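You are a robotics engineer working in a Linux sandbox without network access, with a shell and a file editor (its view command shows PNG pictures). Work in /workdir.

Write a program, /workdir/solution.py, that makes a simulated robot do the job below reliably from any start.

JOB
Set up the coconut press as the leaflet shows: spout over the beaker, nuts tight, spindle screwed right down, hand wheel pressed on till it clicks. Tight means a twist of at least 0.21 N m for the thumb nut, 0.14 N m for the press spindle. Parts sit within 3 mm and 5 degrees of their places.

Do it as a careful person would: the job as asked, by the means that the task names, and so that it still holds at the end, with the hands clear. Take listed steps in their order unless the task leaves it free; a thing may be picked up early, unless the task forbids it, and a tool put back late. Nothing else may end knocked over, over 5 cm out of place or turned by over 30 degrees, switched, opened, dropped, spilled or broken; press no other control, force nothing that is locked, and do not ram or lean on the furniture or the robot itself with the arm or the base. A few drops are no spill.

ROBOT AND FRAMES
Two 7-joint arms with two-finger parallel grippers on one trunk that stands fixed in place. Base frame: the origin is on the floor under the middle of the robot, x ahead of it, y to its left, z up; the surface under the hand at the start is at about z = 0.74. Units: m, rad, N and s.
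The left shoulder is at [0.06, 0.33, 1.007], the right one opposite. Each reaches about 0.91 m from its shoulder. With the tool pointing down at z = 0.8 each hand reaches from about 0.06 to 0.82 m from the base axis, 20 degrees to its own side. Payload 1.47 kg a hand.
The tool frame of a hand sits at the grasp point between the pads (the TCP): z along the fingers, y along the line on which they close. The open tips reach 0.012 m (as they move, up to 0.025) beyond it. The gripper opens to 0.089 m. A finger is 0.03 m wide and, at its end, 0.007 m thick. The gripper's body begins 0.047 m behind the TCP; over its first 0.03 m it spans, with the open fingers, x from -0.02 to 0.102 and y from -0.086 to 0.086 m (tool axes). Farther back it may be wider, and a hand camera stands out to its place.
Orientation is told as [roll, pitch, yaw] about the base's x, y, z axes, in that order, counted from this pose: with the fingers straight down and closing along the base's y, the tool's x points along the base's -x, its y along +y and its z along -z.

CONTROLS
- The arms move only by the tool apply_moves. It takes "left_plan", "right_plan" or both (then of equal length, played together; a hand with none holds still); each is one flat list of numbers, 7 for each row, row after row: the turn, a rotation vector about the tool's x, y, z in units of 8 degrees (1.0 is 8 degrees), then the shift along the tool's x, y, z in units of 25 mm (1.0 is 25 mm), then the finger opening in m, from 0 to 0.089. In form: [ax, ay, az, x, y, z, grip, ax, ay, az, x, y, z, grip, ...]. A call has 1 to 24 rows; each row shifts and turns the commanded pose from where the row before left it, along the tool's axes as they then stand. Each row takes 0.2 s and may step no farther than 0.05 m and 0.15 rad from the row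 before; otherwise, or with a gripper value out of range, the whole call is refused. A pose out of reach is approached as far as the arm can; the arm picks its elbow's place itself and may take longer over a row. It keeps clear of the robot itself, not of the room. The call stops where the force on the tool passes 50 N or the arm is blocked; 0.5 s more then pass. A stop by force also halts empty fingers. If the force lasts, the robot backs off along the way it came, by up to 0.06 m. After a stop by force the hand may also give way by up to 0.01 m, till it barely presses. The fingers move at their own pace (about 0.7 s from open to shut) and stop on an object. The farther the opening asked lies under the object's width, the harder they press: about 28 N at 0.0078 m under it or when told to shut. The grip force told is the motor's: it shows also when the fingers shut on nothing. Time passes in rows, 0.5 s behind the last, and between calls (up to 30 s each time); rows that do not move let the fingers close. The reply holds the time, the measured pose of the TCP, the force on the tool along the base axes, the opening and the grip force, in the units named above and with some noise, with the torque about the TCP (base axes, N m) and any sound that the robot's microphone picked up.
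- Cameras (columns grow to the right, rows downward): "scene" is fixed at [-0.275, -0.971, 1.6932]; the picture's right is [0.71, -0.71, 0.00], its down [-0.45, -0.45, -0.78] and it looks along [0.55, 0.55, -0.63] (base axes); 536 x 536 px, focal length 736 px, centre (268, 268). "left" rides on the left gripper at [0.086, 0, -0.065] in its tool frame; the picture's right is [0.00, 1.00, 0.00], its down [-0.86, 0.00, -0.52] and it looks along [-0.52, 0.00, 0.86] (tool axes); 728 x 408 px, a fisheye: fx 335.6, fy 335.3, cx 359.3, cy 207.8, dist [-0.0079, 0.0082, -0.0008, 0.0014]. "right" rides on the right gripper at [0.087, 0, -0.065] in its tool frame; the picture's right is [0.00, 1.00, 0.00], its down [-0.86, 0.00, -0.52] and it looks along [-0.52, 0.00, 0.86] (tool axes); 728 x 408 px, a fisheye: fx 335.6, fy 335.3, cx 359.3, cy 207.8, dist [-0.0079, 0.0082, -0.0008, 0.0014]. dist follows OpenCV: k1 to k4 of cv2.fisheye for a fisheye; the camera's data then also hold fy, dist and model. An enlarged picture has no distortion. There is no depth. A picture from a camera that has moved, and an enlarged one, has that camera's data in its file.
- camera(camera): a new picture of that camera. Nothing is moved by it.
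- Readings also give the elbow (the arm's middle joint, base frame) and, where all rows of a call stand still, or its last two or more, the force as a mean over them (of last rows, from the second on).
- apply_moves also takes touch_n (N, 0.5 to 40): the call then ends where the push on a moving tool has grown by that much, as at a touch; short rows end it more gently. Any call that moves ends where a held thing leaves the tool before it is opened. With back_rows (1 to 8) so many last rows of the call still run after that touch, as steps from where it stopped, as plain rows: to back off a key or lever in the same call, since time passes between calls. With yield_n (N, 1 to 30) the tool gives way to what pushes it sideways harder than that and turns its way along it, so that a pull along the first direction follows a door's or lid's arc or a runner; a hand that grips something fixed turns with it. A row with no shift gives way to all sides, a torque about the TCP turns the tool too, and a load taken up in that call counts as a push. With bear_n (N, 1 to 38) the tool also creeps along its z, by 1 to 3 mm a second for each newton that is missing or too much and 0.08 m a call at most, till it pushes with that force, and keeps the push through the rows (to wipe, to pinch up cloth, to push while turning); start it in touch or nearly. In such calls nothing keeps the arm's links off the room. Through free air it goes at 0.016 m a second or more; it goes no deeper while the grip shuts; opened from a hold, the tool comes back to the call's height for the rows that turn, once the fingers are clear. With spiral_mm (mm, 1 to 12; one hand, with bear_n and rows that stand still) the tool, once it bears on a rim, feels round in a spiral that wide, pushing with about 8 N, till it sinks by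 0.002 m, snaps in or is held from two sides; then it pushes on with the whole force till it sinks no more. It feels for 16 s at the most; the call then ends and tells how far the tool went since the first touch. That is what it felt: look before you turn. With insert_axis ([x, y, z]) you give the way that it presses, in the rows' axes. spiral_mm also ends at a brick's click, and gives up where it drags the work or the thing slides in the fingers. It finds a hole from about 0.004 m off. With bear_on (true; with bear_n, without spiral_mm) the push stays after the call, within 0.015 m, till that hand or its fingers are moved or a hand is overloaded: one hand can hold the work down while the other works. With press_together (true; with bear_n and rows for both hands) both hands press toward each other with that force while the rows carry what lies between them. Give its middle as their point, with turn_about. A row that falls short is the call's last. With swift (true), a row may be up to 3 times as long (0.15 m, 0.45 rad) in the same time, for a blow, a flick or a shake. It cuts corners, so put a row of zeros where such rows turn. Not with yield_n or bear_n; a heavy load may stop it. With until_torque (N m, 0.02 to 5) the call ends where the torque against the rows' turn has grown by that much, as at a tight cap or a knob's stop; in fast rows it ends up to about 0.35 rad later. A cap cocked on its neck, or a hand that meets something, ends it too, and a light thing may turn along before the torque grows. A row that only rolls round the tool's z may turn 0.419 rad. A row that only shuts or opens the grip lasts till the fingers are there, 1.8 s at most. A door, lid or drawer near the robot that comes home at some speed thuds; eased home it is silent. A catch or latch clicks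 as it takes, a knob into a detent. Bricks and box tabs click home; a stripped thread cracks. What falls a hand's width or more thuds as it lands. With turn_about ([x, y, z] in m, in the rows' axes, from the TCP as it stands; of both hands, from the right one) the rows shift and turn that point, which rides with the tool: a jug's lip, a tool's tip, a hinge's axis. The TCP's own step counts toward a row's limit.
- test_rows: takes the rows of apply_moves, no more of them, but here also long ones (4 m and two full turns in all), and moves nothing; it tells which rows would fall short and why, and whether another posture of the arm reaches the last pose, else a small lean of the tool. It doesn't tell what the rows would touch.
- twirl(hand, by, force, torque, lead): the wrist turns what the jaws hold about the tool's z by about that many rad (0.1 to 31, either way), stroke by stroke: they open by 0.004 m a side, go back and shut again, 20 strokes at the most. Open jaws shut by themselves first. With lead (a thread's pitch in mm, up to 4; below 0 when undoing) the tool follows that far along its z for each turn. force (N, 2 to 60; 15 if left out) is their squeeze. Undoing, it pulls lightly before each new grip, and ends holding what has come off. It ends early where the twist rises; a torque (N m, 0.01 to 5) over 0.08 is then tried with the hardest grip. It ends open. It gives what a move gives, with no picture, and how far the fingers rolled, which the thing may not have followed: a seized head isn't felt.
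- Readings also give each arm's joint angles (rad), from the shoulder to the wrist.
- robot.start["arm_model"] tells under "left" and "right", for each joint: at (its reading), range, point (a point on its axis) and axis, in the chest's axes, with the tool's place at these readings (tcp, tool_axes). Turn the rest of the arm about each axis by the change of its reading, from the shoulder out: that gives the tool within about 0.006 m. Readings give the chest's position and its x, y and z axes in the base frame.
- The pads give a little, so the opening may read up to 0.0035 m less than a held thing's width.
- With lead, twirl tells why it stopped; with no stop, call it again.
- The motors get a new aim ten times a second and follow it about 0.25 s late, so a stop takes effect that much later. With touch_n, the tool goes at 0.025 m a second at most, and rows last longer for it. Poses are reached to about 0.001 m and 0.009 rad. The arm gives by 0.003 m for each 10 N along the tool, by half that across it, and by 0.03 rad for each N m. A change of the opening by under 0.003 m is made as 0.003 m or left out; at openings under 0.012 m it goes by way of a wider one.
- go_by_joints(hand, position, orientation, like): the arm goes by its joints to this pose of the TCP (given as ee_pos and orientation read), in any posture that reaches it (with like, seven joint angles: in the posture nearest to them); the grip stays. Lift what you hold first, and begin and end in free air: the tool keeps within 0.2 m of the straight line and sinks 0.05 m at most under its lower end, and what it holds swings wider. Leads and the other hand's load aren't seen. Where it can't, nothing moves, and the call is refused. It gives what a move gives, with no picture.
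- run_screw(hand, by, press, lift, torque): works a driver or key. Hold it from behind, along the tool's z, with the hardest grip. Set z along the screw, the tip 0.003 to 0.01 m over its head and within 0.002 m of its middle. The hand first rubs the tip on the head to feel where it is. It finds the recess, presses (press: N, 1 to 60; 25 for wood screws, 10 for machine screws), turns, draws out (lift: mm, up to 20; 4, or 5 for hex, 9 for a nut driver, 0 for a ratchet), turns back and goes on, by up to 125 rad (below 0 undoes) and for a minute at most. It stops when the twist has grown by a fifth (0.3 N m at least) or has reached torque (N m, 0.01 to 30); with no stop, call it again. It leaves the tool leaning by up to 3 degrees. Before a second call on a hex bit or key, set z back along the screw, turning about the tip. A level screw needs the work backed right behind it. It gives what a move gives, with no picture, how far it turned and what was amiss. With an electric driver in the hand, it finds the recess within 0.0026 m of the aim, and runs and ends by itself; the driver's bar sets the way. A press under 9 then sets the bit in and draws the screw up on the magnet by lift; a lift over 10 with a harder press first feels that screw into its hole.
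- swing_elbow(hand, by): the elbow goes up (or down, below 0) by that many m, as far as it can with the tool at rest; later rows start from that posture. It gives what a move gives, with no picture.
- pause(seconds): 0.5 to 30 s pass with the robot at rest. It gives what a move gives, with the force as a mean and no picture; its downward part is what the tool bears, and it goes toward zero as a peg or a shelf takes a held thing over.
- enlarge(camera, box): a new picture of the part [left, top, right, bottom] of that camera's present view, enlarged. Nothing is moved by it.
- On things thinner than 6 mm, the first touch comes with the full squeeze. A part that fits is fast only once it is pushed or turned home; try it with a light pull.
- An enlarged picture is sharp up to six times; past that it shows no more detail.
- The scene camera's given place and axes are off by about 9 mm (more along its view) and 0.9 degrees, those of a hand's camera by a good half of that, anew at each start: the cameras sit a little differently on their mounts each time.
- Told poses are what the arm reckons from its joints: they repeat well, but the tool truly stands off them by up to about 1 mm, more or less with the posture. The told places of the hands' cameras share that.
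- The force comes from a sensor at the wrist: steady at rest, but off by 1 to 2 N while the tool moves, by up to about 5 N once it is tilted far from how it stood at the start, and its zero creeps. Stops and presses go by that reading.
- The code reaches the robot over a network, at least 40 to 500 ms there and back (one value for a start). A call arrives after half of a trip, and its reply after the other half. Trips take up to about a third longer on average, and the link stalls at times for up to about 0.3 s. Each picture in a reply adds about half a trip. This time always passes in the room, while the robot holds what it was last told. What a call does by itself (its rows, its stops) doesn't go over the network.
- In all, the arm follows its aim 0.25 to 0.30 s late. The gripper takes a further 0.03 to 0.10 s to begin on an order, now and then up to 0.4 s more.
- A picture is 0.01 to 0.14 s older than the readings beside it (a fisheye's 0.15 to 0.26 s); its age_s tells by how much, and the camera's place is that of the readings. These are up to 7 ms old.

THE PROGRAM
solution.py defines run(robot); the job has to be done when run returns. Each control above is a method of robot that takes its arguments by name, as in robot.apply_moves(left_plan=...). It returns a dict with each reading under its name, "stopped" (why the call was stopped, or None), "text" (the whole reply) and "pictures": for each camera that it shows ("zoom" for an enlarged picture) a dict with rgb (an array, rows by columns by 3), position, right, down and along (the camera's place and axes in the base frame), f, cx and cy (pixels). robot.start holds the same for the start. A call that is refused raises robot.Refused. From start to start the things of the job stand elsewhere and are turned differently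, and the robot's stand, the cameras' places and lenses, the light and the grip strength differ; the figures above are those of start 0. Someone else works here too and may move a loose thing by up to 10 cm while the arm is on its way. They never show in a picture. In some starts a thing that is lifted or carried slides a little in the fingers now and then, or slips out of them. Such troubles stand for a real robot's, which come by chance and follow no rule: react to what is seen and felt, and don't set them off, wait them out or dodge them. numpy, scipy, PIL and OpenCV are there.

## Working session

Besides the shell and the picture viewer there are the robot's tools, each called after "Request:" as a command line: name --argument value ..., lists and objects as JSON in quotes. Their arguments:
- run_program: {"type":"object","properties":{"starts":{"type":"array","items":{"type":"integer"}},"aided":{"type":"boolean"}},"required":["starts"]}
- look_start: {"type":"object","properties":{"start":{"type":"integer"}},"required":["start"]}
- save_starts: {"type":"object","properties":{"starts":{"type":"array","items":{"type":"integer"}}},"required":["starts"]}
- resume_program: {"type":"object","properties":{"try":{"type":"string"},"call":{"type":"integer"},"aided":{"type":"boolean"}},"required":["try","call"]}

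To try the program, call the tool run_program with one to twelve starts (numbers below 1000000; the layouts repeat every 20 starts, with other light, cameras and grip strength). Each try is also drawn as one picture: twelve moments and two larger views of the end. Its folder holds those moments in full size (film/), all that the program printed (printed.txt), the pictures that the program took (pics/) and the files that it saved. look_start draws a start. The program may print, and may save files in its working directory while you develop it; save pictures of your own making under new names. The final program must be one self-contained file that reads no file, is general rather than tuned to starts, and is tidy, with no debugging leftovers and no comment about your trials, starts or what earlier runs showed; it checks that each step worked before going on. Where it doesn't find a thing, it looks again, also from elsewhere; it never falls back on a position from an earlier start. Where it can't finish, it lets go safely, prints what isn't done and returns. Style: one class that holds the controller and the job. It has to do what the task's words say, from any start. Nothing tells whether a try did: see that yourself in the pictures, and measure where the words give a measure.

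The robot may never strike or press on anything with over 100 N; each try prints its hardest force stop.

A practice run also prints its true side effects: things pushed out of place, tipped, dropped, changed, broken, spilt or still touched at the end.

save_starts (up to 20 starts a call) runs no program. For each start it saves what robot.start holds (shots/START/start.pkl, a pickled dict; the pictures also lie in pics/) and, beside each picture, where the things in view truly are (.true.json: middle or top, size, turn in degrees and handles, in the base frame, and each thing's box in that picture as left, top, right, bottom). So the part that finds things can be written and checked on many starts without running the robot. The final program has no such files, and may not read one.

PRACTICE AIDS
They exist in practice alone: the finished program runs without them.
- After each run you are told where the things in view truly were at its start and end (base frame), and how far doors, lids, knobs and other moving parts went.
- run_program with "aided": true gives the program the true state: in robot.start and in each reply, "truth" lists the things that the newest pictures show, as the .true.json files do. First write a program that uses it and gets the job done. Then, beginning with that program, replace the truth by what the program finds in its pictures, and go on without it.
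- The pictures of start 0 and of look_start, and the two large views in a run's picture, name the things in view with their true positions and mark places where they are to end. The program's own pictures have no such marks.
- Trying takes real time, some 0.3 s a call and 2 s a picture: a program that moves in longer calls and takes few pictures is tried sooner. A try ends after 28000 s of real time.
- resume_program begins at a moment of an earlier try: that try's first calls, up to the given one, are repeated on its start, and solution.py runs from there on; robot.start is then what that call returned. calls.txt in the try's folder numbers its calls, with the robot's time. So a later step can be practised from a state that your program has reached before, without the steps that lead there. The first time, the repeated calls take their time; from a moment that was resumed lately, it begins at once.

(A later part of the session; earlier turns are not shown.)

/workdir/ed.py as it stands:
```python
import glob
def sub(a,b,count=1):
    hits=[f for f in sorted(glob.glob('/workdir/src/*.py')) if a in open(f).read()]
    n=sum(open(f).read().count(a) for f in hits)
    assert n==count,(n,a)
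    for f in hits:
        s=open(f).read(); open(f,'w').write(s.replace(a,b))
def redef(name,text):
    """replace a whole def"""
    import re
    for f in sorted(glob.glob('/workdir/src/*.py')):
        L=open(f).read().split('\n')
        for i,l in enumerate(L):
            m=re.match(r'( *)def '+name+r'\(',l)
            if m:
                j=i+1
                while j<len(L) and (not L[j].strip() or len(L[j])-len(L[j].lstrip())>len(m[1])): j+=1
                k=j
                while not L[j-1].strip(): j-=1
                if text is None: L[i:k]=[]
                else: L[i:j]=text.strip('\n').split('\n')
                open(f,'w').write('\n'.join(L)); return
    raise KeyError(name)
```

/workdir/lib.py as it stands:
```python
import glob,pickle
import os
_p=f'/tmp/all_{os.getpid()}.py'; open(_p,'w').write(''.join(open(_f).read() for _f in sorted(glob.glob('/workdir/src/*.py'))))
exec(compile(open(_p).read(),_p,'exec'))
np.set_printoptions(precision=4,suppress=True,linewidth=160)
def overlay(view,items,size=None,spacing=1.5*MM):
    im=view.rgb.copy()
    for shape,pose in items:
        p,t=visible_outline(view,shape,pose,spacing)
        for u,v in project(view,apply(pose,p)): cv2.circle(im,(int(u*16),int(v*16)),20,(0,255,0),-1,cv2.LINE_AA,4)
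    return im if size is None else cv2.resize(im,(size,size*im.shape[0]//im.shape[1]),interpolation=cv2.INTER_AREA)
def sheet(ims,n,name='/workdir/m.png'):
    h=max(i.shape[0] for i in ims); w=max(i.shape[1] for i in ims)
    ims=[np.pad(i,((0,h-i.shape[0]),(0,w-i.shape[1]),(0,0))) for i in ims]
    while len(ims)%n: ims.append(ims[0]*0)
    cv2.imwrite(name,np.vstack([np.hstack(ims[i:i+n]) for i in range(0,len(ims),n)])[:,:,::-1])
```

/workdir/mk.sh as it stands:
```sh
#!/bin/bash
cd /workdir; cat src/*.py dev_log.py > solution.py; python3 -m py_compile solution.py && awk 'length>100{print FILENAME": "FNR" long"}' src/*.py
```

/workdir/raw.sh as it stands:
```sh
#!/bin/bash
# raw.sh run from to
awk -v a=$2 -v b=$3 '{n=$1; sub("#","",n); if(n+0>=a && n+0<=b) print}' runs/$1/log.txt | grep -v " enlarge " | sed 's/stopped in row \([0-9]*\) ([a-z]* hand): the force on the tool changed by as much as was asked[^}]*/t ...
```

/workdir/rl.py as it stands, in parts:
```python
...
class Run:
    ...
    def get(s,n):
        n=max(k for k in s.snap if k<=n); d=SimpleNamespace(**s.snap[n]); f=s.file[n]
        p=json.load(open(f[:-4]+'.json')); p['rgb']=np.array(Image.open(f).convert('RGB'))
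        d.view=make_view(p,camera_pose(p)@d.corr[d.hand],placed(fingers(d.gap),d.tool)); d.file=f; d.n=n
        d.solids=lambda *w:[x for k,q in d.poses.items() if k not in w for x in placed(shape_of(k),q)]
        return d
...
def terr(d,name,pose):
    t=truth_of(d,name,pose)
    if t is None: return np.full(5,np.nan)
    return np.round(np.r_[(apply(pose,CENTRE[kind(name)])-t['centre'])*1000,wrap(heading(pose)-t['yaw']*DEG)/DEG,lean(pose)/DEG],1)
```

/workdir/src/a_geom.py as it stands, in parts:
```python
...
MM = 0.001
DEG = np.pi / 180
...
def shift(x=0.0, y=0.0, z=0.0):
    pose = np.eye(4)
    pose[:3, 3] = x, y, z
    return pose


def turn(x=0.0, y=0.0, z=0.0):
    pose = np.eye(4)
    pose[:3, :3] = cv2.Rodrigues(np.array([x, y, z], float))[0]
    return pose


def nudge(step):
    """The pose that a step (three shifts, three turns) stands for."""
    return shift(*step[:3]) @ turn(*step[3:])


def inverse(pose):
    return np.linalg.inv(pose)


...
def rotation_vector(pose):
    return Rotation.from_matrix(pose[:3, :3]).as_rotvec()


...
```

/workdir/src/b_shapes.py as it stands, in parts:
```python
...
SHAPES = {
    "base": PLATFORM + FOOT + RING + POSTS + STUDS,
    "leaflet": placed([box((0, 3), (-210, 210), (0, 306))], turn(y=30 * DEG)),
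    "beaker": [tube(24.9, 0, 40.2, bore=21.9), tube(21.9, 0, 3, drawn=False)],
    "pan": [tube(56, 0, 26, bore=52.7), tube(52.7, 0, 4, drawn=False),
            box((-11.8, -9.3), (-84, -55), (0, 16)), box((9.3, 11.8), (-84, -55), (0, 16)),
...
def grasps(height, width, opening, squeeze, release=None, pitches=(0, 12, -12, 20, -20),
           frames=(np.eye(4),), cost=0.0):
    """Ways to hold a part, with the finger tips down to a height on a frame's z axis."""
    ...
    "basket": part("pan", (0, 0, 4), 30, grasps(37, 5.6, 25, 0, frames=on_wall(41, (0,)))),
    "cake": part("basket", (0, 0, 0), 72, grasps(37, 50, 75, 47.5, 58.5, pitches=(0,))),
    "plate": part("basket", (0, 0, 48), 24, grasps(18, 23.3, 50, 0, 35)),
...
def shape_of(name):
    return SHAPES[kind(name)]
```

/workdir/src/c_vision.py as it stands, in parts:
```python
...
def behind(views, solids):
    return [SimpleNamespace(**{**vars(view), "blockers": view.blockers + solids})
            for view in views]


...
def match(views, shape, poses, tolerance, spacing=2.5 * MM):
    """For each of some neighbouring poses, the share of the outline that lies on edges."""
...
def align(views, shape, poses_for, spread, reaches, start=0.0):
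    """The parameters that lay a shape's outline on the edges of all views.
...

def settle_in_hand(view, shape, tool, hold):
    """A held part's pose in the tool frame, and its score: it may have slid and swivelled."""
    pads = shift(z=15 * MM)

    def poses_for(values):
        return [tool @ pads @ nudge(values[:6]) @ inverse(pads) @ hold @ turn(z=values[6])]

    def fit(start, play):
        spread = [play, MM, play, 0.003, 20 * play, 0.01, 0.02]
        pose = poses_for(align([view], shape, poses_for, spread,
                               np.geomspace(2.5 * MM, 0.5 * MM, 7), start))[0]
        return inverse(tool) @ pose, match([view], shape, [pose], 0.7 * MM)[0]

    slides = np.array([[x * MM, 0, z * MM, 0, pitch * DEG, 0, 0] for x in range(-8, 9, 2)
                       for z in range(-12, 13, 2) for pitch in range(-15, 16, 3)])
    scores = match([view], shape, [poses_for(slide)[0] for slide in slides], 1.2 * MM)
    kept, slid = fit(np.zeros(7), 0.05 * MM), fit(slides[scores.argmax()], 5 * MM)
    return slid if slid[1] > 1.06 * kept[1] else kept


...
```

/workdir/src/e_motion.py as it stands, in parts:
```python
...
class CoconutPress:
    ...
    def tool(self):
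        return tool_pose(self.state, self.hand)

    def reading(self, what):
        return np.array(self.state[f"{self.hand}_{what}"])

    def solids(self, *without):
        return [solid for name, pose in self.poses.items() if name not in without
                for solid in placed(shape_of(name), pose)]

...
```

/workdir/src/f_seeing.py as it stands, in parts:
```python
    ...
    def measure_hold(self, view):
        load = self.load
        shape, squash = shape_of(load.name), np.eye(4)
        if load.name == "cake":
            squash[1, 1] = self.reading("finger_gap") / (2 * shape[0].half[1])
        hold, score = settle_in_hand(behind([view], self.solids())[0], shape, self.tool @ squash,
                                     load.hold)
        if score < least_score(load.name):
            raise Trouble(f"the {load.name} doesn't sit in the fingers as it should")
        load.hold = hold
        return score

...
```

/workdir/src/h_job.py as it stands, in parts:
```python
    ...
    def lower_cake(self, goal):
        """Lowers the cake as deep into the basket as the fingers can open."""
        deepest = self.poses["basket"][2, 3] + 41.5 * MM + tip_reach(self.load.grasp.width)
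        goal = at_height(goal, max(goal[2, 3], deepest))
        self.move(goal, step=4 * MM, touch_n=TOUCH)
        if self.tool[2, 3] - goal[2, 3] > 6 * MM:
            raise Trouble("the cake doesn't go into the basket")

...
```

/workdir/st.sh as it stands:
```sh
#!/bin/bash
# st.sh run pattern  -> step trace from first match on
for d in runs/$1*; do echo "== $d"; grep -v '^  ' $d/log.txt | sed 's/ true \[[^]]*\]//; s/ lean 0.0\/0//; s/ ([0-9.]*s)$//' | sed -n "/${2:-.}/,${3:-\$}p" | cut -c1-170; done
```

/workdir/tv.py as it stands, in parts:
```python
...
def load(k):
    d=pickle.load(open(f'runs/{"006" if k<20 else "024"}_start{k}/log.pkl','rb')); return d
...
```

```bash
cd /workdir && cat dev_x2.py | cut -c1-200; for r in 011 012 013; do echo == $r; cut -c1-200 runs/${r}_start1/log.txt | head -32; done
```

```text
def run(robot):
    robot,j,pic=resumed(robot); h='left'; arm=j.arms[h]
    B=standing(.497,.034,yaw=-84*DEG)@shift(y=.0313)
    def tr(name='cake'):
        r=robot.enlarge(camera=h,box=[160,0,568,408])['truth']
        t=[t for t in r if name in t['name']][0]; return np.array(t['centre']),t['tilt']
    P0=arm.aim; arm.grip=.07
    def grab(depth):
        c,_=tr(); P=pointing_down(c[0],c[1],.792-depth+.0225,-45*DEG); arm.grip=.07
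        j.move(h,P,step=.005); j.set_grip(h,.048); return P
    for g in (52,53,53.7):
        P=grab(.008); j.set_grip(h,g*MM); j.move(h,raised(P,.012),step=.002); say('R stay',g,j.gap(h),tr()); j.move(h,P,step=.002,touch_n=2); j.set_grip(h,.07)
    for up,depth in ((.008,.008),(.008,.008),(.012,.008),(.012,.008),(.016,.012),(.016,.012),(.022,.016),(.022,.016)):
        P=grab(depth); j.move(h,raised(P,up),step=.005); a,t=tr(); j.set_grip(h,.0555); b,_=tr()
        say('R drop',up,depth,(a-j.tool(h)[:3,3])*1000,t,(b-j.tool(h)[:3,3])*1000,j.gap(h)); j.set_grip(h,.07)
    Q=shift(.0008,0)@B@pointing_down(0,0,.132+.022,45*DEG); arm.grip=.046
    j.move(h,at_height(arm.aim,1.03),at_height(Q,1.03),raised(Q,.02))
    for d in (4,8,11,14,17,20,23):
        j.move(h,raised(Q,-d*MM),step=.004,touch_n=3); j.set_grip(h,.064); say('R wedge',d,132-(j.tool(h)[2,3]-.74-tip_reach(j.gap(h)))*1000,j.gap(h),j.state['left_force']); j.set_grip(h,.046)
    j.move(h,raised(Q,.02))
== 011
['stopped', 'text', 'time_s', 'left_ee_pos', 'left_orientation', 'left_force', 'left_moment', 'left_finger_gap', 'left_finger_force', 'left_joint angles', 'left_elbow', 'right_ee_pos', 'right_orientat
#1 t108 apply l  p [326.4 392.2  61.4] o [-0.004, 0.004, 2.354] F [0.3, -0.2, 0.1] M [0.03, 0.04, 0.0] g 59.6 0.0 
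#2 t110 apply l  p [326.4 392.2  61.4] o [-0.004, 0.004, 2.354] F [0.4, -0.1, 0.3] M [0.03, 0.04, 0.0] g 54.0 0.1 
#3 t111 apply l  p [326.4 392.2  61.4] o [-0.004, 0.004, 2.354] F [0.2, -0.2, 0.3] M [0.04, 0.02, -0.01] g 59.6 0.1 
#4 t112 apply l  p [326.5 392.2  61.5] o [-0.004, 0.004, 2.354] F [0.1, -0.1, 0.7] M [0.03, 0.05, 0.0] g 54.0 0.8 
#5 t113 apply l  p [326.5 392.2  61.4] o [-0.004, 0.004, 2.354] F [0.1, -0.2, 0.1] M [0.03, 0.01, 0.0] g 59.9 0.1 
#6 t115 apply l  p [326.5 392.1  61.7] o [-0.004, 0.004, 2.354] F [0.3, 0.0, 0.1] M [0.0, 0.05, 0.0] g 54.8 0.1 {'stopped': 'stopped in row 1 (left hand): the held thing left the tool; the commanded p
#7 t116 apply l  p [326.5 392.1  61.7] o [-0.004, 0.004, 2.354] F [0.3, 0.0, 0.1] M [-0.01, 0.06, 0.0] g 59.9 0.0 
#8 t117 apply l  p [326.5 392.2  61.8] o [-0.004, 0.004, 2.354] F [0.2, -0.1, 0.3] M [0.0, 0.07, 0.0] g 52.2 1.1 
#9 t118 apply l  p [326.6 392.2  61.8] o [-0.004, 0.004, 2.354] F [0.2, 0.0, 0.0] M [0.0, 0.05, 0.0] g 59.9 0.0 
#10 t119 apply l  p [326.5 392.2  62.1] o [-0.004, 0.004, 2.354] F [0.3, 0.0, 0.7] M [-0.01, 0.07, -0.01] g 51.1 1.1 
#11 t121 apply l  p [326.5 392.2  62.1] o [-0.004, 0.004, 2.354] F [0.4, 0.0, 0.0] M [0.0, 0.07, 0.0] g 59.9 0.0 
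#12 t122 apply l  p [326.5 392.2  62.2] o [-0.004, 0.004, 2.354] F [0.2, 0.0, 0.6] M [0.0, 0.06, 0.01] g 51.4 1.0 
#13 t123 apply l  p [326.6 391.9  61.2] o [-0.004, 0.004, 2.354] F [0.2, -0.2, 0.1] M [0.03, 0.03, -0.01] g 60.3 0.1 
#14 t124 apply l  p [326.7 391.9  61.5] o [-0.004, 0.004, 2.354] F [0.2, -0.1, -0.1] M [0.02, 0.04, 0.0] g 50.0 3.3 
#15 t126 apply l  p [326.  391.8 122.1] o [-0.005, 0.004, 2.354] F [0.3, -0.1, -1.2] M [0.03, 0.04, 0.0] g 49.2 1.2 
#17 enlarge {'camera': 'left', 'box': [160, 0, 568, 408]}
   truth {'name': 'grated coconut cake', 'centre': [0.326, 0.392, 0.828], 'size': [0.055, 0.054, 0.048], 'yaw': -96.0, 'tilt': 0, 'foot_top_z': [0.804, 0.852]}
#18 t132 apply l  p [530.3  37.2 289.4] o [0.0, -0.002, 2.464] F [-0.2, 0.0, -1.0] M [0.01, -0.03, 0.0] g 49.2 0.8 
#19 t133 apply l  p [529.6  37.5 197. ] o [0.0, -0.002, 2.464] F [0.1, -0.1, -1.0] M [0.02, 0.03, 0.0] g 49.2 0.9 
#21 enlarge {'camera': 'left', 'box': [160, 0, 568, 408]}
   truth {'name': 'grated coconut cake', 'centre': [0.529, 0.038, 0.904], 'size': [0.055, 0.054, 0.048], 'yaw': -90.0, 'tilt': 0, 'foot_top_z': [0.88, 0.928]}
#22 t139 apply l {'touch_n': 2} p [529.5  37.6 127.1] o [0.0, -0.002, 2.464] F [0.2, -0.2, 0.2] M [0.02, 0.02, -0.01] g 49.6 2.0 {'stopped': "stopped in row 19 (left hand): the force on the tool chang
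#24 enlarge {'camera': 'left', 'box': [160, 0, 568, 408]}
   truth {'name': 'grated coconut cake', 'centre': [0.529, 0.038, 0.834], 'size': [0.055, 0.054, 0.048], 'yaw': -90.0, 'tilt': 0, 'foot_top_z': [0.81, 0.858]}
#25 t142 apply l  p [529.6  37.6 127.2] o [0.0, -0.002, 2.464] F [0.0, -0.1, 0.1] M [0.0, 0.02, 0.0] g 50.3 0.0 
#27 enlarge {'camera': 'left', 'box': [160, 0, 568, 408]}
   truth {'name': 'grated coconut cake', 'centre': [0.529, 0.038, 0.834], 'size': [0.055, 0.054, 0.048], 'yaw': -90.0, 'tilt': 0, 'foot_top_z': [0.81, 0.858]}
#28 t146 apply l  p [529.8  37.2 197.9] o [0.0, -0.002, 2.464] F [0.1, -0.3, -2.6] M [0.05, 0.0, 0.0] g 50.7 0.1 
#30 enlarge {'camera': 'left', 'box': [160, 0, 568, 408]}
   truth {'name': 'grated coconut cake', 'centre': [0.529, 0.038, 0.905], 'size': [0.055, 0.054, 0.048], 'yaw': -90.0, 'tilt': 0, 'foot_top_z': [0.881, 0.929]}
== 012
#1 t108 apply l  p [326.4 392.2  61.6] o [-0.004, 0.004, 2.354] F [-0.1, -0.2, 0.9] M [0.05, 0.0, -0.02] g 52.2 1.6 
#2 t109 apply l  p [326.4 392.2  61.6] o [-0.004, 0.004, 2.354] F [0.2, -0.1, 0.9] M [0.02, 0.02, -0.01] g 52.2 0.6 
#3 t111 apply l  p [326.4 392.2  61.9] o [-0.004, 0.004, 2.354] F [0.0, -0.3, 1.3] M [0.02, 0.03, -0.02] g 48.8 2.1 
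#4 t112 apply l  p [326.4 392.2  61.9] o [-0.004, 0.004, 2.354] F [0.1, -0.2, 1.2] M [0.02, 0.03, -0.01] g 48.8 2.0 
#5 t114 apply l  p [326.6 392.2  61.8] o [-0.004, 0.004, 2.354] F [-0.3, 0.0, 2.5] M [0.03, 0.05, 0.02] g 46.2 4.1 
#6 t115 apply l  p [326.6 392.2  61.8] o [-0.004, 0.004, 2.354] F [-0.3, -0.2, 2.6] M [0.06, 0.0, 0.0] g 46.2 3.6 
#7 t116 apply l  p [326.5 392.1  62.2] o [-0.002, 0.004, 2.353] F [0.3, -0.3, 0.8] M [0.02, 0.06, -0.01] g 43.3 7.7 
#8 t117 apply l  p [326.5 392.   62.2] o [-0.004, 0.004, 2.354] F [-0.1, -0.4, 1.4] M [0.02, 0.06, -0.01] g 43.3 7.5 
#9 t118 apply l  p [326.6 392.1  62.4] o [-0.002, 0.002, 2.354] F [-1.0, -0.4, 3.9] M [0.01, 0.1, -0.04] g 40.3 9.7 
#10 t119 apply l  p [326.7 392.1  62.4] o [-0.002, 0.004, 2.354] F [-0.3, -0.3, 3.4] M [-0.02, 0.1, 0.0] g 40.3 9.0 
#11 t120 apply l  p [326.5 391.9  61.6] o [-0.002, 0.004, 2.354] F [0.1, 0.0, -0.1] M [-0.01, 0.02, 0.0] g 69.9 0.1 
#12 t122 apply l  p [326.4 392.3 101.2] o [-0.002, 0.004, 2.354] F [0.1, 0.2, -0.4] M [-0.02, 0.01, 0.01] g 69.9 0.2 
#14 enlarge {'camera': 'left', 'box': [160, 0, 568, 408]}
   truth {'name': 'grated coconut cake', 'centre': [0.326, 0.392, 0.768], 'size': [0.055, 0.054, 0.048], 'yaw': -94.0, 'tilt': 0, 'foot_top_z': [0.744, 0.792]}
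== 013
#1 t108 apply l  p [326.1 392.1  58.4] o [-0.004, 0.004, 2.354] F [0.1, -0.1, 0.3] M [0.02, 0.01, 0.0] g 74.4 0.0 
#2 t110 apply l  p [326.5 392.1  59.1] o [-0.004, 0.004, 2.354] F [0.4, 0.2, 1.8] M [0.02, 0.09, -0.02] g 48.8 3.1 
#3 t111 apply l  p [326.8 392.1 118.3] o [-0.004, 0.004, 2.354] F [-0.1, 0.0, -1.0] M [0.0, -0.01, 0.01] g 48.5 2.6 
#5 enlarge {'camera': 'left', 'box': [160, 0, 568, 408]}
   truth {'name': 'grated coconut cake', 'centre': [0.327, 0.392, 0.827], 'size': [0.055, 0.054, 0.048], 'yaw': -93.0, 'tilt': 0, 'foot_top_z': [0.803, 0.851]}
#6 t117 apply l  p [530.9  37.9 288.9] o [0.005, -0.003, 2.464] F [-0.1, -0.1, -0.5] M [0.02, -0.01, 0.0] g 48.5 1.4 
#7 t119 apply l  p [528.5  37.2 197.1] o [0.003, 0.0, 2.458] F [0.2, -0.3, -1.0] M [0.04, 0.02, -0.02] g 48.5 1.9 
#9 enlarge {'camera': 'left', 'box': [160, 0, 568, 408]}
   truth {'name': 'grated coconut cake', 'centre': [0.528, 0.038, 0.899], 'size': [0.055, 0.054, 0.048], 'yaw': -91.0, 'tilt': 2, 'foot_top_z': [0.874, 0.924]}
#10 t124 apply l {'touch_n': 2} p [529.2  37.6 147.6] o [0.003, 0.0, 2.458] F [0.4, -0.1, -0.7] M [0.02, 0.05, -0.01] g 48.5 2.0 
#12 enlarge {'camera': 'left', 'box': [160, 0, 568, 408]}
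   truth {'name': 'grated coconut cake', 'centre': [0.529, 0.038, 0.85], 'size': [0.055, 0.054, 0.048], 'yaw': -91.0, 'tilt': 2, 'foot_top_z': [0.825, 0.875]}
#13 t126 apply l  p [529.2  37.6 147.8] o [0.003, 0.0, 2.458] F [0.4, -0.2, 0.2] M [0.03, 0.06, 0.0] g 55.9 0.0 
#15 enlarge {'camera': 'left', 'box': [160, 0, 568, 408]}
   truth {'name': 'press basket', 'centre': [0.53, 0.037, 0.841], 'size': [0.086, 0.086, 0.062], 'yaw': -160.0, 'tilt': 0, 'foot_top_z': [0.81, 0.872]}
   truth {'name': 'grated coconut cake', 'centre': [0.526, 0.04, 0.834], 'size': [0.055, 0.054, 0.048], 'yaw': -90.0, 'tilt': 0, 'foot_top_z': [0.81, 0.858]}
#16 t130 apply l  p [528.9  37.6 177.9] o [0.003, 0.0, 2.458] F [0.2, -0.1, -0.1] M [0.02, 0.04, -0.01] g 55.9 0.1 
#18 enlarge {'camera': 'left', 'box': [160, 0, 568, 408]}
   truth {'name': 'press basket', 'centre': [0.53, 0.037, 0.841], 'size': [0.086, 0.086, 0.062], 'yaw': -160.0, 'tilt': 0, 'foot_top_z': [0.81, 0.872]}
   truth {'name': 'grated coconut cake', 'centre': [0.526, 0.04, 0.834], 'size': [0.055, 0.054, 0.048], 'yaw': -90.0, 'tilt': 0, 'foot_top_z': [0.81, 0.858]}
#19 t133 apply l  p [529.1  37.4 291. ] o [0.003, 0.002, 2.458] F [0.2, -0.4, -0.5] M [0.06, 0.03, 0.0] g 56.2 0.0 
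#20 t137 apply l  p [359.8 520.4 330.6] o [0.0, 0.0, -2.576] F [0.1, -0.2, 0.0] M [0.02, 0.02, -0.01] g 55.9 0.0 
===== plate
#21 t141 apply r  p [ 302.3 -144.7   73.3] o [0.002, -0.002, 2.355] F [-0.4, 0.5, 0.1] M [-0.06, -0.06, 0.01] g 50.0 0.0 
#22 t143 apply r {'touch_n': 6} p [ 301.4 -145.1   42.6] o [0.002, -0.002, 2.355] F [-0.1, 0.2, 0.1] M [-0.02, -0.03, 0.01] g 50.0 0.0 
#23 t145 apply r  p [ 301.3 -145.1   42.7] o [0.002, 0.0, 2.355] F [-0.1, 0.2, 0.0] M [-0.02, -0.04, 0.01] g 23.3 27.0 
hold [ 0.42 -0.65 42.7 ]
#24 t147 apply r  p [ 301.7 -145.2  102.8] o [0.002, 0.0, 2.355] F [-0.2, 0.2, -1.2] M [-0.03, -0.05, 0.01] g 23.3 27.6 
#26 enlarge {'camera': 'right', 'box': [160, 0, 568, 408]}
   truth {'name': 'pressing plate', 'centre': [0.302, -0.145, 0.819], 'size': [0.078, 0.078, 0.038], 'yaw': 150.0, 'tilt': 0, 'foot_top_z': [0.8, 0.838]}
#27 t152 apply r  p [527.8  37.7 289.3] o [-0.005, 0.002, 2.459] F [-0.2, 0.3, -1.1] M [-0.02, -0.04, 0.02] g 23.3 27.5 
#28 t154 apply r  p [527.6  37.6 185.8] o [-0.004, 0.002, 2.461] F [-0.2, 0.0, -1.1] M [0.01, -0.05, 0.01] g 23.3 27.6 
```

```bash
cd /workdir && grep -h '^R \(stay\|drop\|wedge\)' runs/0*/log.txt | cut -c1-160
```

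```text
R stay 52 0.0514 (array([0.33, 0.39, 0.78]), 0)
R stay 53 0.0525 (array([0.33, 0.39, 0.77]), 0)
R stay 53.7 0.0536 (array([0.33, 0.39, 0.78]), 0)
R drop 0.008 0.008 [  0.4   0.6 -39. ] 0 [ -0.6  -0.4 -46. ] 0.0551
R drop 0.008 0.008 [  0.1  -0.3 -38.8] 0 [  1.1  -0.3 -46.8] 0.0555
R drop 0.012 0.008 [ -0.3   0.7 -38.7] 0 [ -1.3  -0.3 -50.7] 0.0551
R drop 0.012 0.008 [  0.2   0.4 -38.7] 0 [  0.2   0.4 -49.7] 0.0555
R drop 0.016 0.012 [ -1.2  -0.1 -35.4] 0 [ -1.2  -0.1 -50.4] 0.0551
R drop 0.016 0.012 [  0.5  -0.2 -35.3] 1 [ -0.5  -0.2 -50.3] 0.0551
R drop 0.022 0.016 [ -0.9   0.3 -31.6] 0 [ -0.9  -0.7 -52.6] 0.0551
R drop 0.022 0.016 [  0.    0.  -31.1] 0 [  0.    0.  -38.1] 0.0555
R wedge 4 0.11963188212774867 0.0633 [-0.8, 0.3, 3.4]
R wedge 8 6.119631882127763 0.0633 [0.1, -0.5, 0.0]
R wedge 11 9.55998398718721 0.064 [0.2, -0.2, -1.6]
R wedge 14 13.019631882127783 0.0633 [0.1, -0.2, -1.7]
R wedge 17 15.219631882127771 0.0633 [0.2, -0.1, -1.7]
R wedge 20 18.909535946869724 0.0629 [-0.1, 0.0, -1.9]
R wedge 23 21.964570880729283 0.0622 [-0.3, 0.4, -1.9]
```

```bash
cd /workdir && f=$(grep -l '^R wedge' runs/0*/log.txt); echo $f; grep -B3 '^R wedge' $f | cut -c1-170 | tail -17; grep -n "def tip_reach" -A3 $(dirname $f)/solution.py
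```

```text
runs/023_start1/log.txt
R wedge 11 9.55998398718721 0.064 [0.2, -0.2, -1.6]
#99 t216/228 apply l  p [528.6  38.1 143.1] o [-0.001, 0.002, 2.459] F [0.1, -0.3, -0.3] M [0.06, 0.01, -0.01] g 45.5 0.0 
#100 t218/230 apply l {'touch_n': 3} p [528.9  37.9 139.4] o [-0.001, 0.0, 2.461] F [0.1, -0.3, 0.0] M [0.04, 0.02, -0.01] g 45.5 0.0 
#101 t219/232 apply l  p [528.7  37.8 139.1] o [-0.001, 0.0, 2.461] F [0.1, -0.2, -1.7] M [0.02, 0.02, -0.01] g 63.3 0.1 
R wedge 14 13.019631882127783 0.0633 [0.1, -0.2, -1.7]
#102 t220/235 apply l  p [529.   37.5 139.5] o [-0.001, 0.002, 2.459] F [0.1, 0.1, -0.1] M [-0.01, 0.02, -0.01] g 45.5 0.1 
#103 t221/236 apply l {'touch_n': 3} p [528.9  37.8 137.4] o [-0.001, 0.002, 2.459] F [0.2, -0.3, 0.2] M [0.04, 0.02, 0.0] g 45.5 0.0 
#104 t223/239 apply l  p [529.   37.9 136.9] o [-0.001, 0.002, 2.459] F [0.2, -0.1, -1.7] M [0.03, 0.04, 0.0] g 63.3 0.0 
R wedge 17 15.219631882127771 0.0633 [0.2, -0.1, -1.7]
#105 t224/242 apply l  p [529.1  37.8 137.1] o [-0.001, 0.002, 2.461] F [0.4, 0.0, 0.1] M [0.01, 0.05, 0.0] g 45.5 0.0 
#106 t225/243 apply l {'touch_n': 3} p [528.2  37.3 133.7] o [-0.001, 0.002, 2.459] F [-0.2, 0.1, 0.1] M [-0.01, -0.03, 0.0] g 45.5 0.0 
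#107 t227/245 apply l  p [528.1  37.2 133.3] o [-0.002, 0.003, 2.461] F [-0.1, 0.0, -1.9] M [-0.01, -0.06, 0.0] g 62.9 0.2 
R wedge 20 18.909535946869724 0.0629 [-0.1, 0.0, -1.9]
#108 t228/248 apply l  p [528.2  37.4 134.3] o [-0.002, 0.002, 2.461] F [-0.1, -0.2, 0.0] M [0.03, -0.01, -0.01] g 45.5 0.0 
#109 t229/249 apply l {'touch_n': 3} p [529.4  37.8 130.9] o [-0.002, 0.002, 2.459] F [-0.1, 0.1, -0.1] M [-0.02, -0.02, 0.0] g 45.5 0.1 
#110 t231/253 apply l  p [529.3  37.3 130.4] o [-0.002, 0.0, 2.459] F [-0.3, 0.4, -1.9] M [0.0, 0.04, 0.0] g 62.2 0.1 
R wedge 23 21.964570880729283 0.0622 [-0.3, 0.4, -1.9]
221:def tip_reach(gap):
222-    """How far the finger tips stand beyond the tool point; their linkage swings on an arc."""
223-    return np.sqrt(0.055 ** 2 - (gap / 2 - 0.009) ** 2) - 0.030
224-
```

```bash
cd /workdir && cat > t.py <<'E'
from rl import *
ims=[]
for r,n in (('026_start3',169),('026_start17',175),('026_start28',175),('026_start9',169),('026_start9',174),('026_start17',180)):
    R=Run(r); d=R.get(n); print(r,d.gap,d.tool[:3,3],[(t['name'][-6:],t['centre'],t['tilt'],t['size']) for t in d.truth if 'cake' in t['name'] or 'basket' in t['name']])
R=Run('026_start9'); print(sorted(R.snap)[-22:])
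for n in [k for k in sorted(R.snap) if k>=169][:4]: ims.append(R.get(n).view.rgb)
sheet(ims,2)
E
python3 t.py; ./raw.sh 026_start9 163 182 200
```

```text
026_start3 0.0561 [ 0.5973 -0.0616  0.9487] [('basket', [0.597, -0.062, 0.916], 0, [0.086, 0.086, 0.062]), ('t cake', [0.597, -0.062, 0.908], 0, [0.055, 0.054, 0.048])]
026_start17 0.0559 [0.4922 0.0075 0.9487] [('basket', [0.493, 0.008, 0.916], 1, [0.086, 0.086, 0.062]), ('t cake', [0.492, 0.007, 0.908], 0, [0.055, 0.054, 0.048])]
026_start28 0.0555 [ 0.5112 -0.0435  0.948 ] [('basket', [0.512, -0.044, 0.915], 0, [0.086, 0.086, 0.062]), ('t cake', [0.512, -0.044, 0.908], 0, [0.055, 0.054, 0.048])]
026_start9 0.056 [0.3755 0.0902 0.9481] [('basket', [0.375, 0.09, 0.916], 1, [0.086, 0.086, 0.062]), ('t cake', [0.375, 0.09, 0.908], 0, [0.055, 0.054, 0.048])]
026_start9 0.056 [0.3777 0.0876 0.9443] [('basket', [0.378, 0.088, 0.912], 0, [0.086, 0.086, 0.062]), ('t cake', [0.378, 0.088, 0.904], 1, [0.055, 0.054, 0.048])]
026_start17 0.0559 [0.4957 0.0053 0.9438] [('basket', [0.497, 0.006, 0.911], 1, [0.086, 0.086, 0.062]), ('t cake', [0.496, 0.005, 0.904], 0, [0.055, 0.054, 0.048])]
[143, 149, 152, 160, 163, 169, 174, 180, 184, 189, 194, 198, 202, 209, 213, 217, 221, 225, 229, 236, 240, 244]
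#163 < measure_hold cake 0.62 slid [-0.6  0.3  1. ] [ 0.2 -0.7  0. ] err [-0.3 -0.6  0.3] lean 0.2/1 true [0.375, 0.09, 0.905] (0.6s)
#163 < measure basket 0.70 err [0.2 0.4 0. ] lean 0.0/0 true [0.375, 0.089, 0.841] (0.4s)
  #164 t345 l  p [375.4  89.5 202.7] o [0.007, 0.012, 2.038] F [0.1, 0.1, -0.9] M [0.0, 0.01, -0.01] g 48.4 3.0 
  #165 t350 l {'touch_n': 4} p [375.7  88.7 134. ] o [0.007, 0.011, 2.038] F [0.2, 0.0, -0.8] M [0.0, 0.02, 0.01] g 48.4 2.5 
  #166 t351 l  p [375.5  88.9 134. ] o [0.007, 0.011, 2.038] F [-0.4, 0.9, -0.3] M [0.04, 0.01, 0.01] g 56.4 0.0 
  #167 t354 l  p [375.5  90.2 208.3] o [0.007, 0.011, 2.038] F [0.1, -0.1, -2.9] M [0.01, 0.01, -0.01] g 56.0 0.0 
#169 < is_seated cake False off [ 2.5 -1.1  0. ] ['0.06 z70.0 l0.0', '0.08 z70.3 l1.4'] err [  2.7  -1.7 -74. ] lean 0.0/0 true [0.375, 0.09, 0.908] (0.7s)
#169 < plan cake left grasp 0 cost 0.95 take -150 give -150  (2.1s)
  #170 t359 l  p [375.5  90.2 208.2] o [0.007, 0.011, 2.038] F [0.0, -0.1, -3.0] M [0.01, -0.01, 0.0] g 56.0 0.0 
  #171 t360 l  p [377.7  87.4 204.3] o [0.002, 0.0, 2.039] F [0.2, 0.2, -2.8] M [-0.04, 0.03, 0.0] g 56.0 0.0 
  #172 t361 l  p [377.7  87.6 204.3] o [0.002, 0.0, 2.039] F [0.0, 0.1, -2.8] M [-0.02, 0.0, -0.01] g 56.0 0.1 
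#174 !! measure the cake is not where it was
#174 t363/679 > free_hand 
  #175 t366 l  p [377.5  88.  278.9] o [0.002, 0.0, 2.039] F [0.2, 0.2, -2.8] M [-0.03, 0.03, 0.0] g 56.0 0.0 
#175 t366/687 > find_again cake
  #176 t368 l  p [387.1  70.3 299.9] o [0.002, 0.0, 2.039] F [0.0, 0.2, -2.8] M [-0.04, 0.01, -0.01] g 56.0 0.0 
  #177 t369 l  p [386.9  70.4 299.9] o [0.002, 0.0, 2.039] F [0.1, 0.3, -2.9] M [-0.05, 0.02, 0.0] g 56.0 0.0 
  #178 t370 l  p [386.2  69.5 300.9] o [0.002, 0.0, 2.039] F [0.2, 0.2, 0.1] M [-0.02, 0.03, -0.01] g 88.4 0.2 {'heard': 'thud'}
  #180 camera {'camera': 'left'}
  #181 t376 l  p [389.  104.3 300.2] o [0.0, 0.002, -2.149] F [0.0, 0.0, 0.1] M [0.01, -0.02, 0.0] g 88.4 0.0 
  #182 t377 l  p [388.8 104.3 300.5] o [0.0, 0.002, -2.149] F [0.0, -0.1, -0.1] M [0.01, -0.01, -0.01] g 88.4 0.0 
```

View /workdir/m.png

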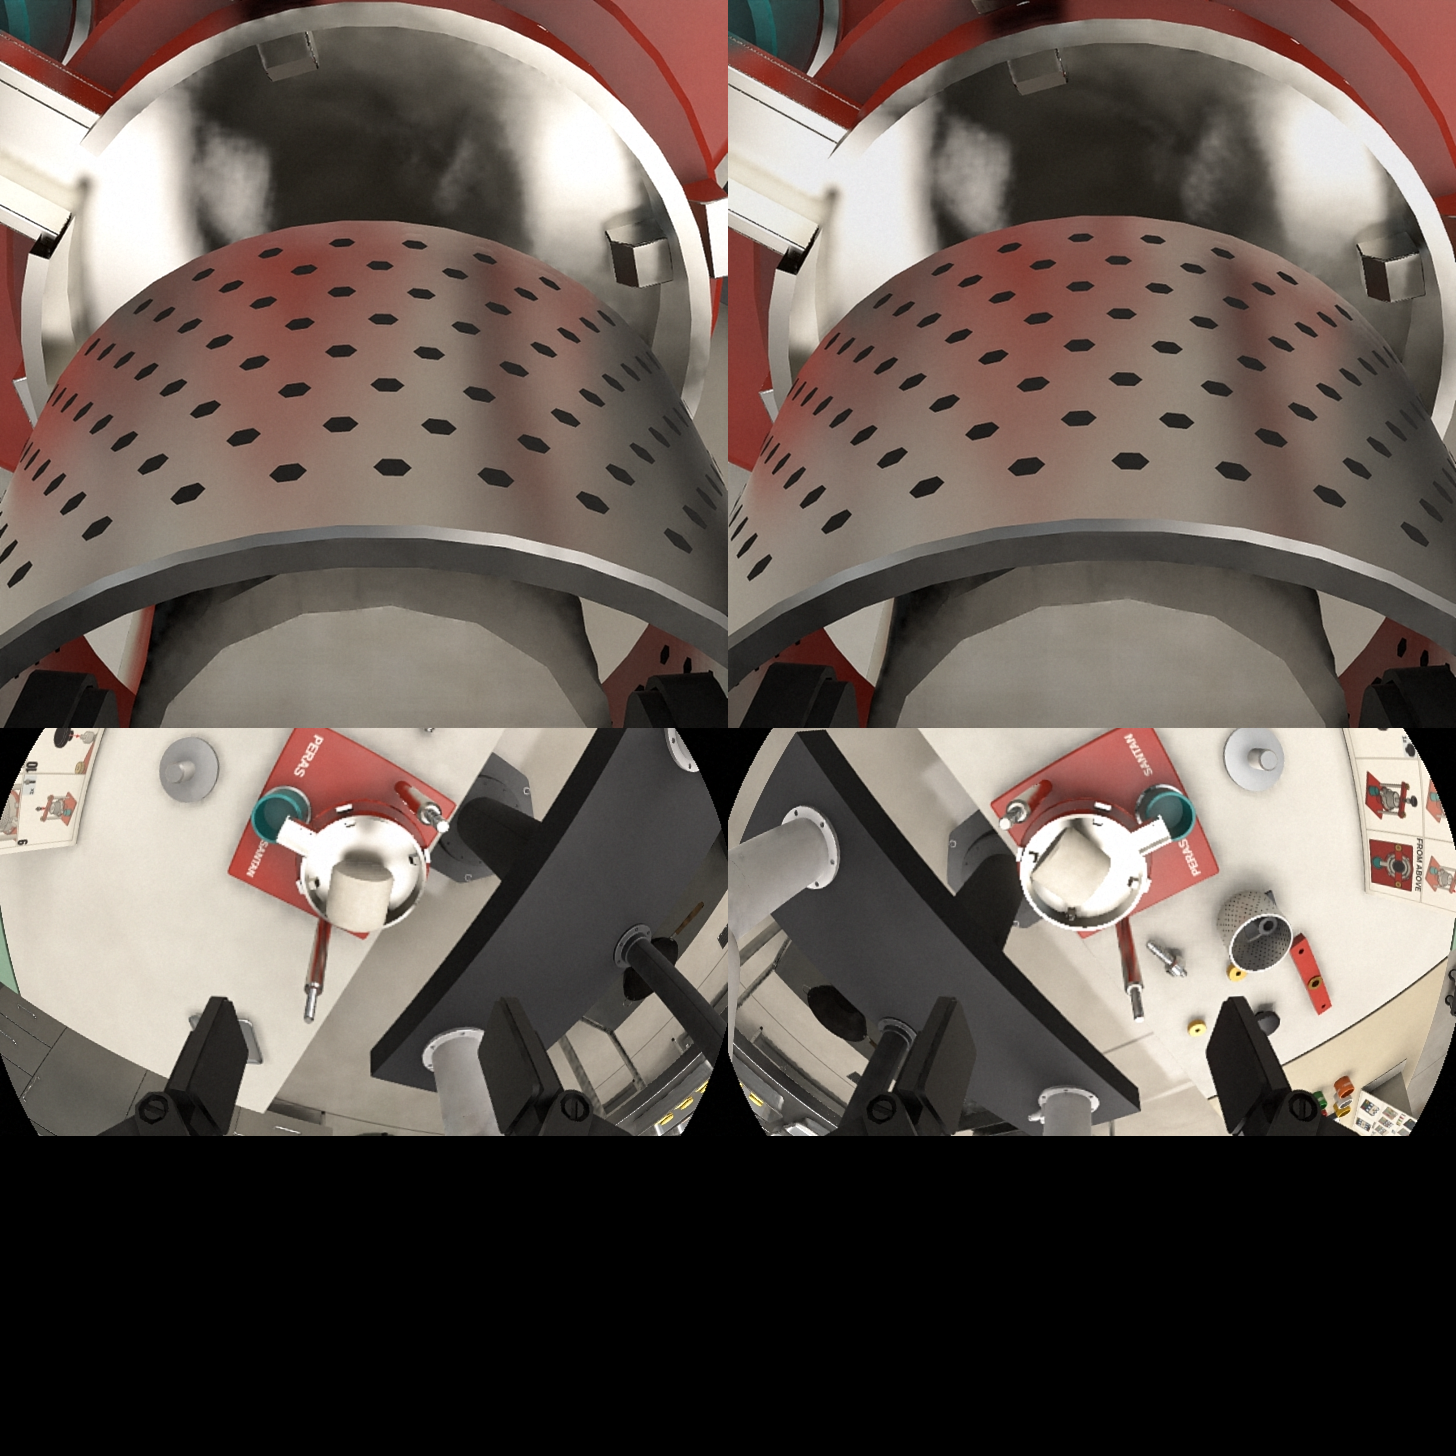

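```bash
cd /workdir && python3 - <<'E'
from ed import *
redef('settle_in_hand','''
def settle_in_hand(view, shape, tool, hold, squash):
    """A held part's pose in the tool frame, and its score: it may have slid and swivelled.

    squash is the share of its width by which the fingers press a soft part in.
    """
    pads = shift(z=15 * MM)

    def hold_for(values):
        return pads @ nudge(values[:6]) @ inverse(pads) @ hold @ turn(z=values[6])

    def poses_for(values):
        return [tool @ np.diag([1, 1 - squash * (1 + values[7]), 1, 1]) @ hold_for(values)]

    def fit(start, play, give):
        spread = [play, MM, play, 0.003, 20 * play, 0.01, 0.02, give]
        values = align([view], shape, poses_for, spread, np.geomspace(2.5 * MM, 0.5 * MM, 7), start)
        return hold_for(values), match([view], shape, poses_for(values), 0.7 * MM)[0]

    slides = np.array([[x * MM, 0, z * MM, 0, pitch * DEG, 0, 0, 0] for x in range(-8, 9, 2)
                       for z in range(-12, 13, 2) for pitch in range(-15, 16, 3)])
    scores = match([view], shape, [poses_for(slide)[0] for slide in slides], 1.2 * MM)
    kept, slid = fit(np.zeros(8), 0.05 * MM, 0.2), fit(slides[scores.argmax()], 5 * MM, 0.005)
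    return slid if slid[1] > 1.06 * kept[1] else kept
''')
sub('''        shape, squash = shape_of(load.name), np.eye(4)
        if load.name == "cake":
            squash[1, 1] = self.reading("finger_gap") / (2 * shape[0].half[1])
        hold, score = settle_in_hand(behind([view], self.solids())[0], shape, self.tool @ squash,
                                     load.hold)
''','''        shape, view = shape_of(load.name), behind([view], self.solids())[0]
        squash = 1 - self.reading("finger_gap") / 2 / shape[0].half[1] if load.name == "cake" else 0
        hold, score = settle_in_hand(view, shape, self.tool, load.hold, squash)
''')
sub('41.5 * MM','47.5 * MM')
sub('grasps(37, 50, 75, 47.5, 58.5, pitches=(0,))','grasps(37.5, 50, 75, 47.5, 57, pitches=(0,))')
E
cat > t.py <<'E'
from rl import *
for name,L in (('cake',(('025_start9',(191,194)),('025_start3',(160,163)),('025_start28',(166,169)),('026_start17',(166,169)))),):
    for r,ns in L:
        R=Run(r); h=R.get(ns[0]).load.hold; o=[]
        for n in ns:
            d=R.get(n); H,sc=settle_in_hand(behind([d.view],d.solids())[0],SHAPES[name],d.tool,h,1-d.gap/.0548)
            o+=[((H-h)[:3,3]*1000).round(1),(rotation_vector(H@inverse(h))/DEG).round(1)[:2],round(sc,2),terr(d,name,d.tool@H)[:3]]
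        print(name,r,d.gap,*o)
E
python3 t.py; ./mk.sh; ./st.sh 026 "place beaker" "/place cake/" | grep -v "measure \|> place"
```

```text
cake 025_start9 0.0484 [ 0.1 -0.1  0.1] [ 0.1 -0. ] 0.62 [0.6 0.2 0.2] [-0.  -0.4  0. ] [ 0.1 -0.1] 0.64 [0.5 0.1 0.4]
cake 025_start3 0.0485 [-0.1 -0.1  0.3] [-0.  -0.6] 0.64 [ 0.3 -0.8  0.5] [-0.  -0.3  0.3] [-0.  -0.8] 0.62 [ 0.8 -0.5  0.4]
cake 025_start28 0.0484 [-1.  -0.1  0.1] [-0.1 -1. ] 0.68 [ 0.2 -0.2  0.8] [-1.3  0.2  0.3] [-0.2 -1.1] 0.68 [-0.8 -0.5  0.7]
cake 026_start17 0.0483 [ 0.1 -0.2  0.1] [0.1 0. ] 0.57 [-0.2  0.9  1. ] [ 0.1 -0.5  0.1] [ 0.1 -0. ] 0.59 [0.5 0.9 0.2]
== runs/026_start17
#67 < plan beaker right grasp 0 cost 1.26 take 60 give 90 
#87 < measure_hold beaker 0.87 slid [-0.1 -0.2  0.8] [-0.   0.1 -0. ] err [-0.4 -0.4  0.4] lean 0.1/0
#90 < measure_hold beaker 0.84 slid [-0.1 -0.1  0.8] [-0.1  0.1 -0. ] err [-0.  -0.5  0.2] lean 0.1/0
#92 < sink -0.1
#96 < is_seated beaker True off [0.3 0.4 0. ] ['0.87 z15.0 l0.0', '0.91 z15.1 l1.3'] err [-0.1  0.   0.5]
#96 < plan pan left grasp 0 cost 1.22 take 0 give 0 
#115 < measure_hold pan 0.54 slid [ 0.3 -1.8  1. ] [ 0.3 -0.  -0.8] err [ 0.5  0.3 -0.6] lean 0.2/0 yaw 0.9
#118 < measure_hold pan 0.53 slid [ 0.3 -1.6  1. ] [ 0.2 -0.  -0.7] err [ 0.6 -0.5 -0.2] lean 0.2/0 yaw 0.3
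#120 < sink 0.2
#124 < is_seated pan True off [0.7 0.4 0. ] ['0.58 z66.0 l0.0', '0.58 z65.8 l0.1'] err [0.3 0.  0. ] yaw 0.6
#124 < plan basket left grasp 0 cost 0.57 take -45 give 15 
#139 < measure_hold basket 0.71 slid [ 0.2 -1.4  0.9] [ 0.3  0.  -0.8] err [ 0.   0.5 -0.4] lean 0.3/0
#142 < measure_hold basket 0.74 slid [-0.  -1.7  0.8] [ 0.2  0.2 -0.3] err [-0.6 -0.4 -0.4] lean 0.2/0
#144 < sink -0.1
#148 < is_seated basket True off [0.9 0.3 0. ] ['0.79 z70.0 l0.0', '0.84 z69.5 l0.4'] err [0.3 0.6 0. ]
== runs/026_start28
#67 < plan beaker right grasp 0 cost 1.20 take 60 give 90 
#86 < measure_hold beaker 0.79 slid [-0.8  0.1  0.5] [ 0.   0.7 -0. ] err [-1.3 -0.6  0.7] lean 0.9/0
#89 < measure_hold beaker 0.75 slid [-0.7 -0.3  0.6] [-0.   0.7 -0. ] err [-0.7  0.7 -0.4] lean 0.0/1
#91 < sink 0.1
#95 < is_seated beaker True off [0.5 0.1 0. ] ['0.87 z15.0 l0.0', '0.91 z15.2 l1.5'] err [0.1 0.8 0.5]
#95 < plan pan left grasp 0 cost 0.99 take 0 give 0 
#115 < measure_hold pan 0.57 slid [ 0.5 -1.2  0.7] [ 0.3 -0.  -0.2] err [-0.7 -0.2 -0.5] lean 0.1/0 yaw 0.7
#118 < measure_hold pan 0.59 slid [ 0.8 -1.2  0.7] [ 0.3 -0.1 -0. ] err [-0.6 -1.  -0.2] lean 0.1/0 yaw 0.1
#120 < sink -0.1
#124 < is_seated pan True off [0.6 0.7 0. ] ['0.62 z66.0 l0.0', '0.62 z65.9 l0.5'] err [-0.3  0.3  0. ] yaw 0.2
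#124 < plan basket left grasp 0 cost 0.60 take -45 give 30 
#141 < measure_hold basket 0.74 slid [ 1.3 -1.5  0.1] [ 0.4 -0.1 -1.6] err [-0.  -0.4 -0.4] lean 0.5/0
#144 < measure_hold basket 0.70 slid [ 0.8 -1.5  0.1] [ 0.4 -0.1 -1. ] err [-0.5 -0.7 -0.2]
#146 < sink -0.2
#150 < is_seated basket True off [0.1 0.3 0. ] ['0.74 z70.0 l0.0', '0.74 z70.1 l0.0'] err [-0.7 -0.1  0. ]
== runs/026_start3
#67 < plan beaker left grasp 0 cost 1.29 take -30 give 90 
#82 < measure_hold beaker 0.81 slid [0.4 0.3 0.7] [-0.1  0.6  0. ] err [-0.6  0.2 -0.7] lean 0.9/0
#85 < measure_hold beaker 0.79 slid [ 0.3 -0.1  0.6] [-0.1  0.6  0. ] err [0.1 0.1 0.2] lean 0.3/0
#87 < sink -0.5
#91 < is_seated beaker True off [ 0.4 -0.4  0. ] ['0.88 z15.0 l0.0', '0.89 z15.4 l1.0'] err [ 0.  -0.3  0.5]
#91 < plan pan right grasp 1 cost 1.45 take 0 give 0 
#109 < measure_hold pan 0.56 slid [-0.7  0.6  7.4] [-0.2 -0.4  0.2] err [-1.   0.6 -0.7] lean 0.3/1 yaw 0.2
#112 < measure_hold pan 0.59 slid [-0.6  0.8  7.5] [-0.3 -0.4  0.1] err [-0.1  1.1 -1.1] lean 0.1/1 yaw 0.2
#114 < sink -1.0
#118 < is_seated pan True off [ 0.5 -0.2  0. ] ['0.62 z66.0 l0.0', '0.62 z65.7 l0.1'] err [0.1 0.2 0. ] yaw 0.3
#118 < plan basket left grasp 0 cost 0.72 take 30 give -150 
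#136 < measure_hold basket 0.76 slid [ 0.6 -1.4  0.8] [ 0.  -0.  -0.5] err [ 0.1  0.4 -0.2] lean 0.1/0
#139 < measure_hold basket 0.78 slid [ 0.4 -1.6  0.9] [ 0.2 -0.  -0.2] err [-0.2  0.8 -0.4] lean 0.3/0
#141 < sink -0.3
#145 < is_seated basket True off [ 0.1 -0.3  0. ] ['0.83 z70.0 l0.0', '0.84 z69.8 l0.2'] err [ 0.3 -0.   0. ]
== runs/026_start9
#67 < plan beaker left grasp 2 cost 1.43 take 45 give -90 
#84 < measure_hold beaker 0.75 slid [-0.9  1.  -0. ] [-0.1  0.1  0.3] err [-1.  -0.7 -0.4] lean 0.1/0
#87 < measure_hold beaker 0.83 slid [-0.5  0.8 -0.6] [ 0.   0.6 -0. ] err [-0.8 -0.4  0.2] lean 0.6/0
#89 < sink 0.4
#93 < is_seated beaker True off [0.4 0.3 0. ] ['0.89 z15.0 l0.0', '0.91 z15.4 l1.2'] err [ 0.  -0.2  0.5]
#93 < plan pan left grasp 1 cost 0.82 take 0 give 0 
#109 < measure_hold pan 0.57 slid [-0.2  1.5  0.7] [-0.1 -0.  -0.1] err [-0.7 -0.1 -0.1] lean 0.3/0 yaw 0.1
#112 < measure_hold pan 0.60 slid [-0.4  1.6  0.7] [-0.2 -0.1 -0.1] err [-0.1  0.7 -0.2] lean 0.2/0 yaw -0.4
#114 < sink -0.3
#118 < is_seated pan True off [0.7 0.1 0. ] ['0.67 z66.0 l0.0', '0.67 z66.0 l0.3'] err [-0.5  0.1  0. ] yaw -0.1
#118 < plan basket left grasp 0 cost 0.98 take 15 give -150 
#134 < measure_hold basket 0.75 slid [-0.8 -0.5  0.6] [0.3 0.  0.3] err [-0.6  0.5 -0.4] lean 0.3/0
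#137 < measure_hold basket 0.81 slid [-1.  -0.7  0.9] [0.6 0.  0.5] err [-0.7  0.3 -0.5] lean 0.6/0
#139 < sink 0.1
#143 < is_seated basket True off [1.3 0.4 0. ] ['0.73 z70.0 l0.0', '0.76 z69.6 l0.4'] err [0.5 0.4 0. ]
```

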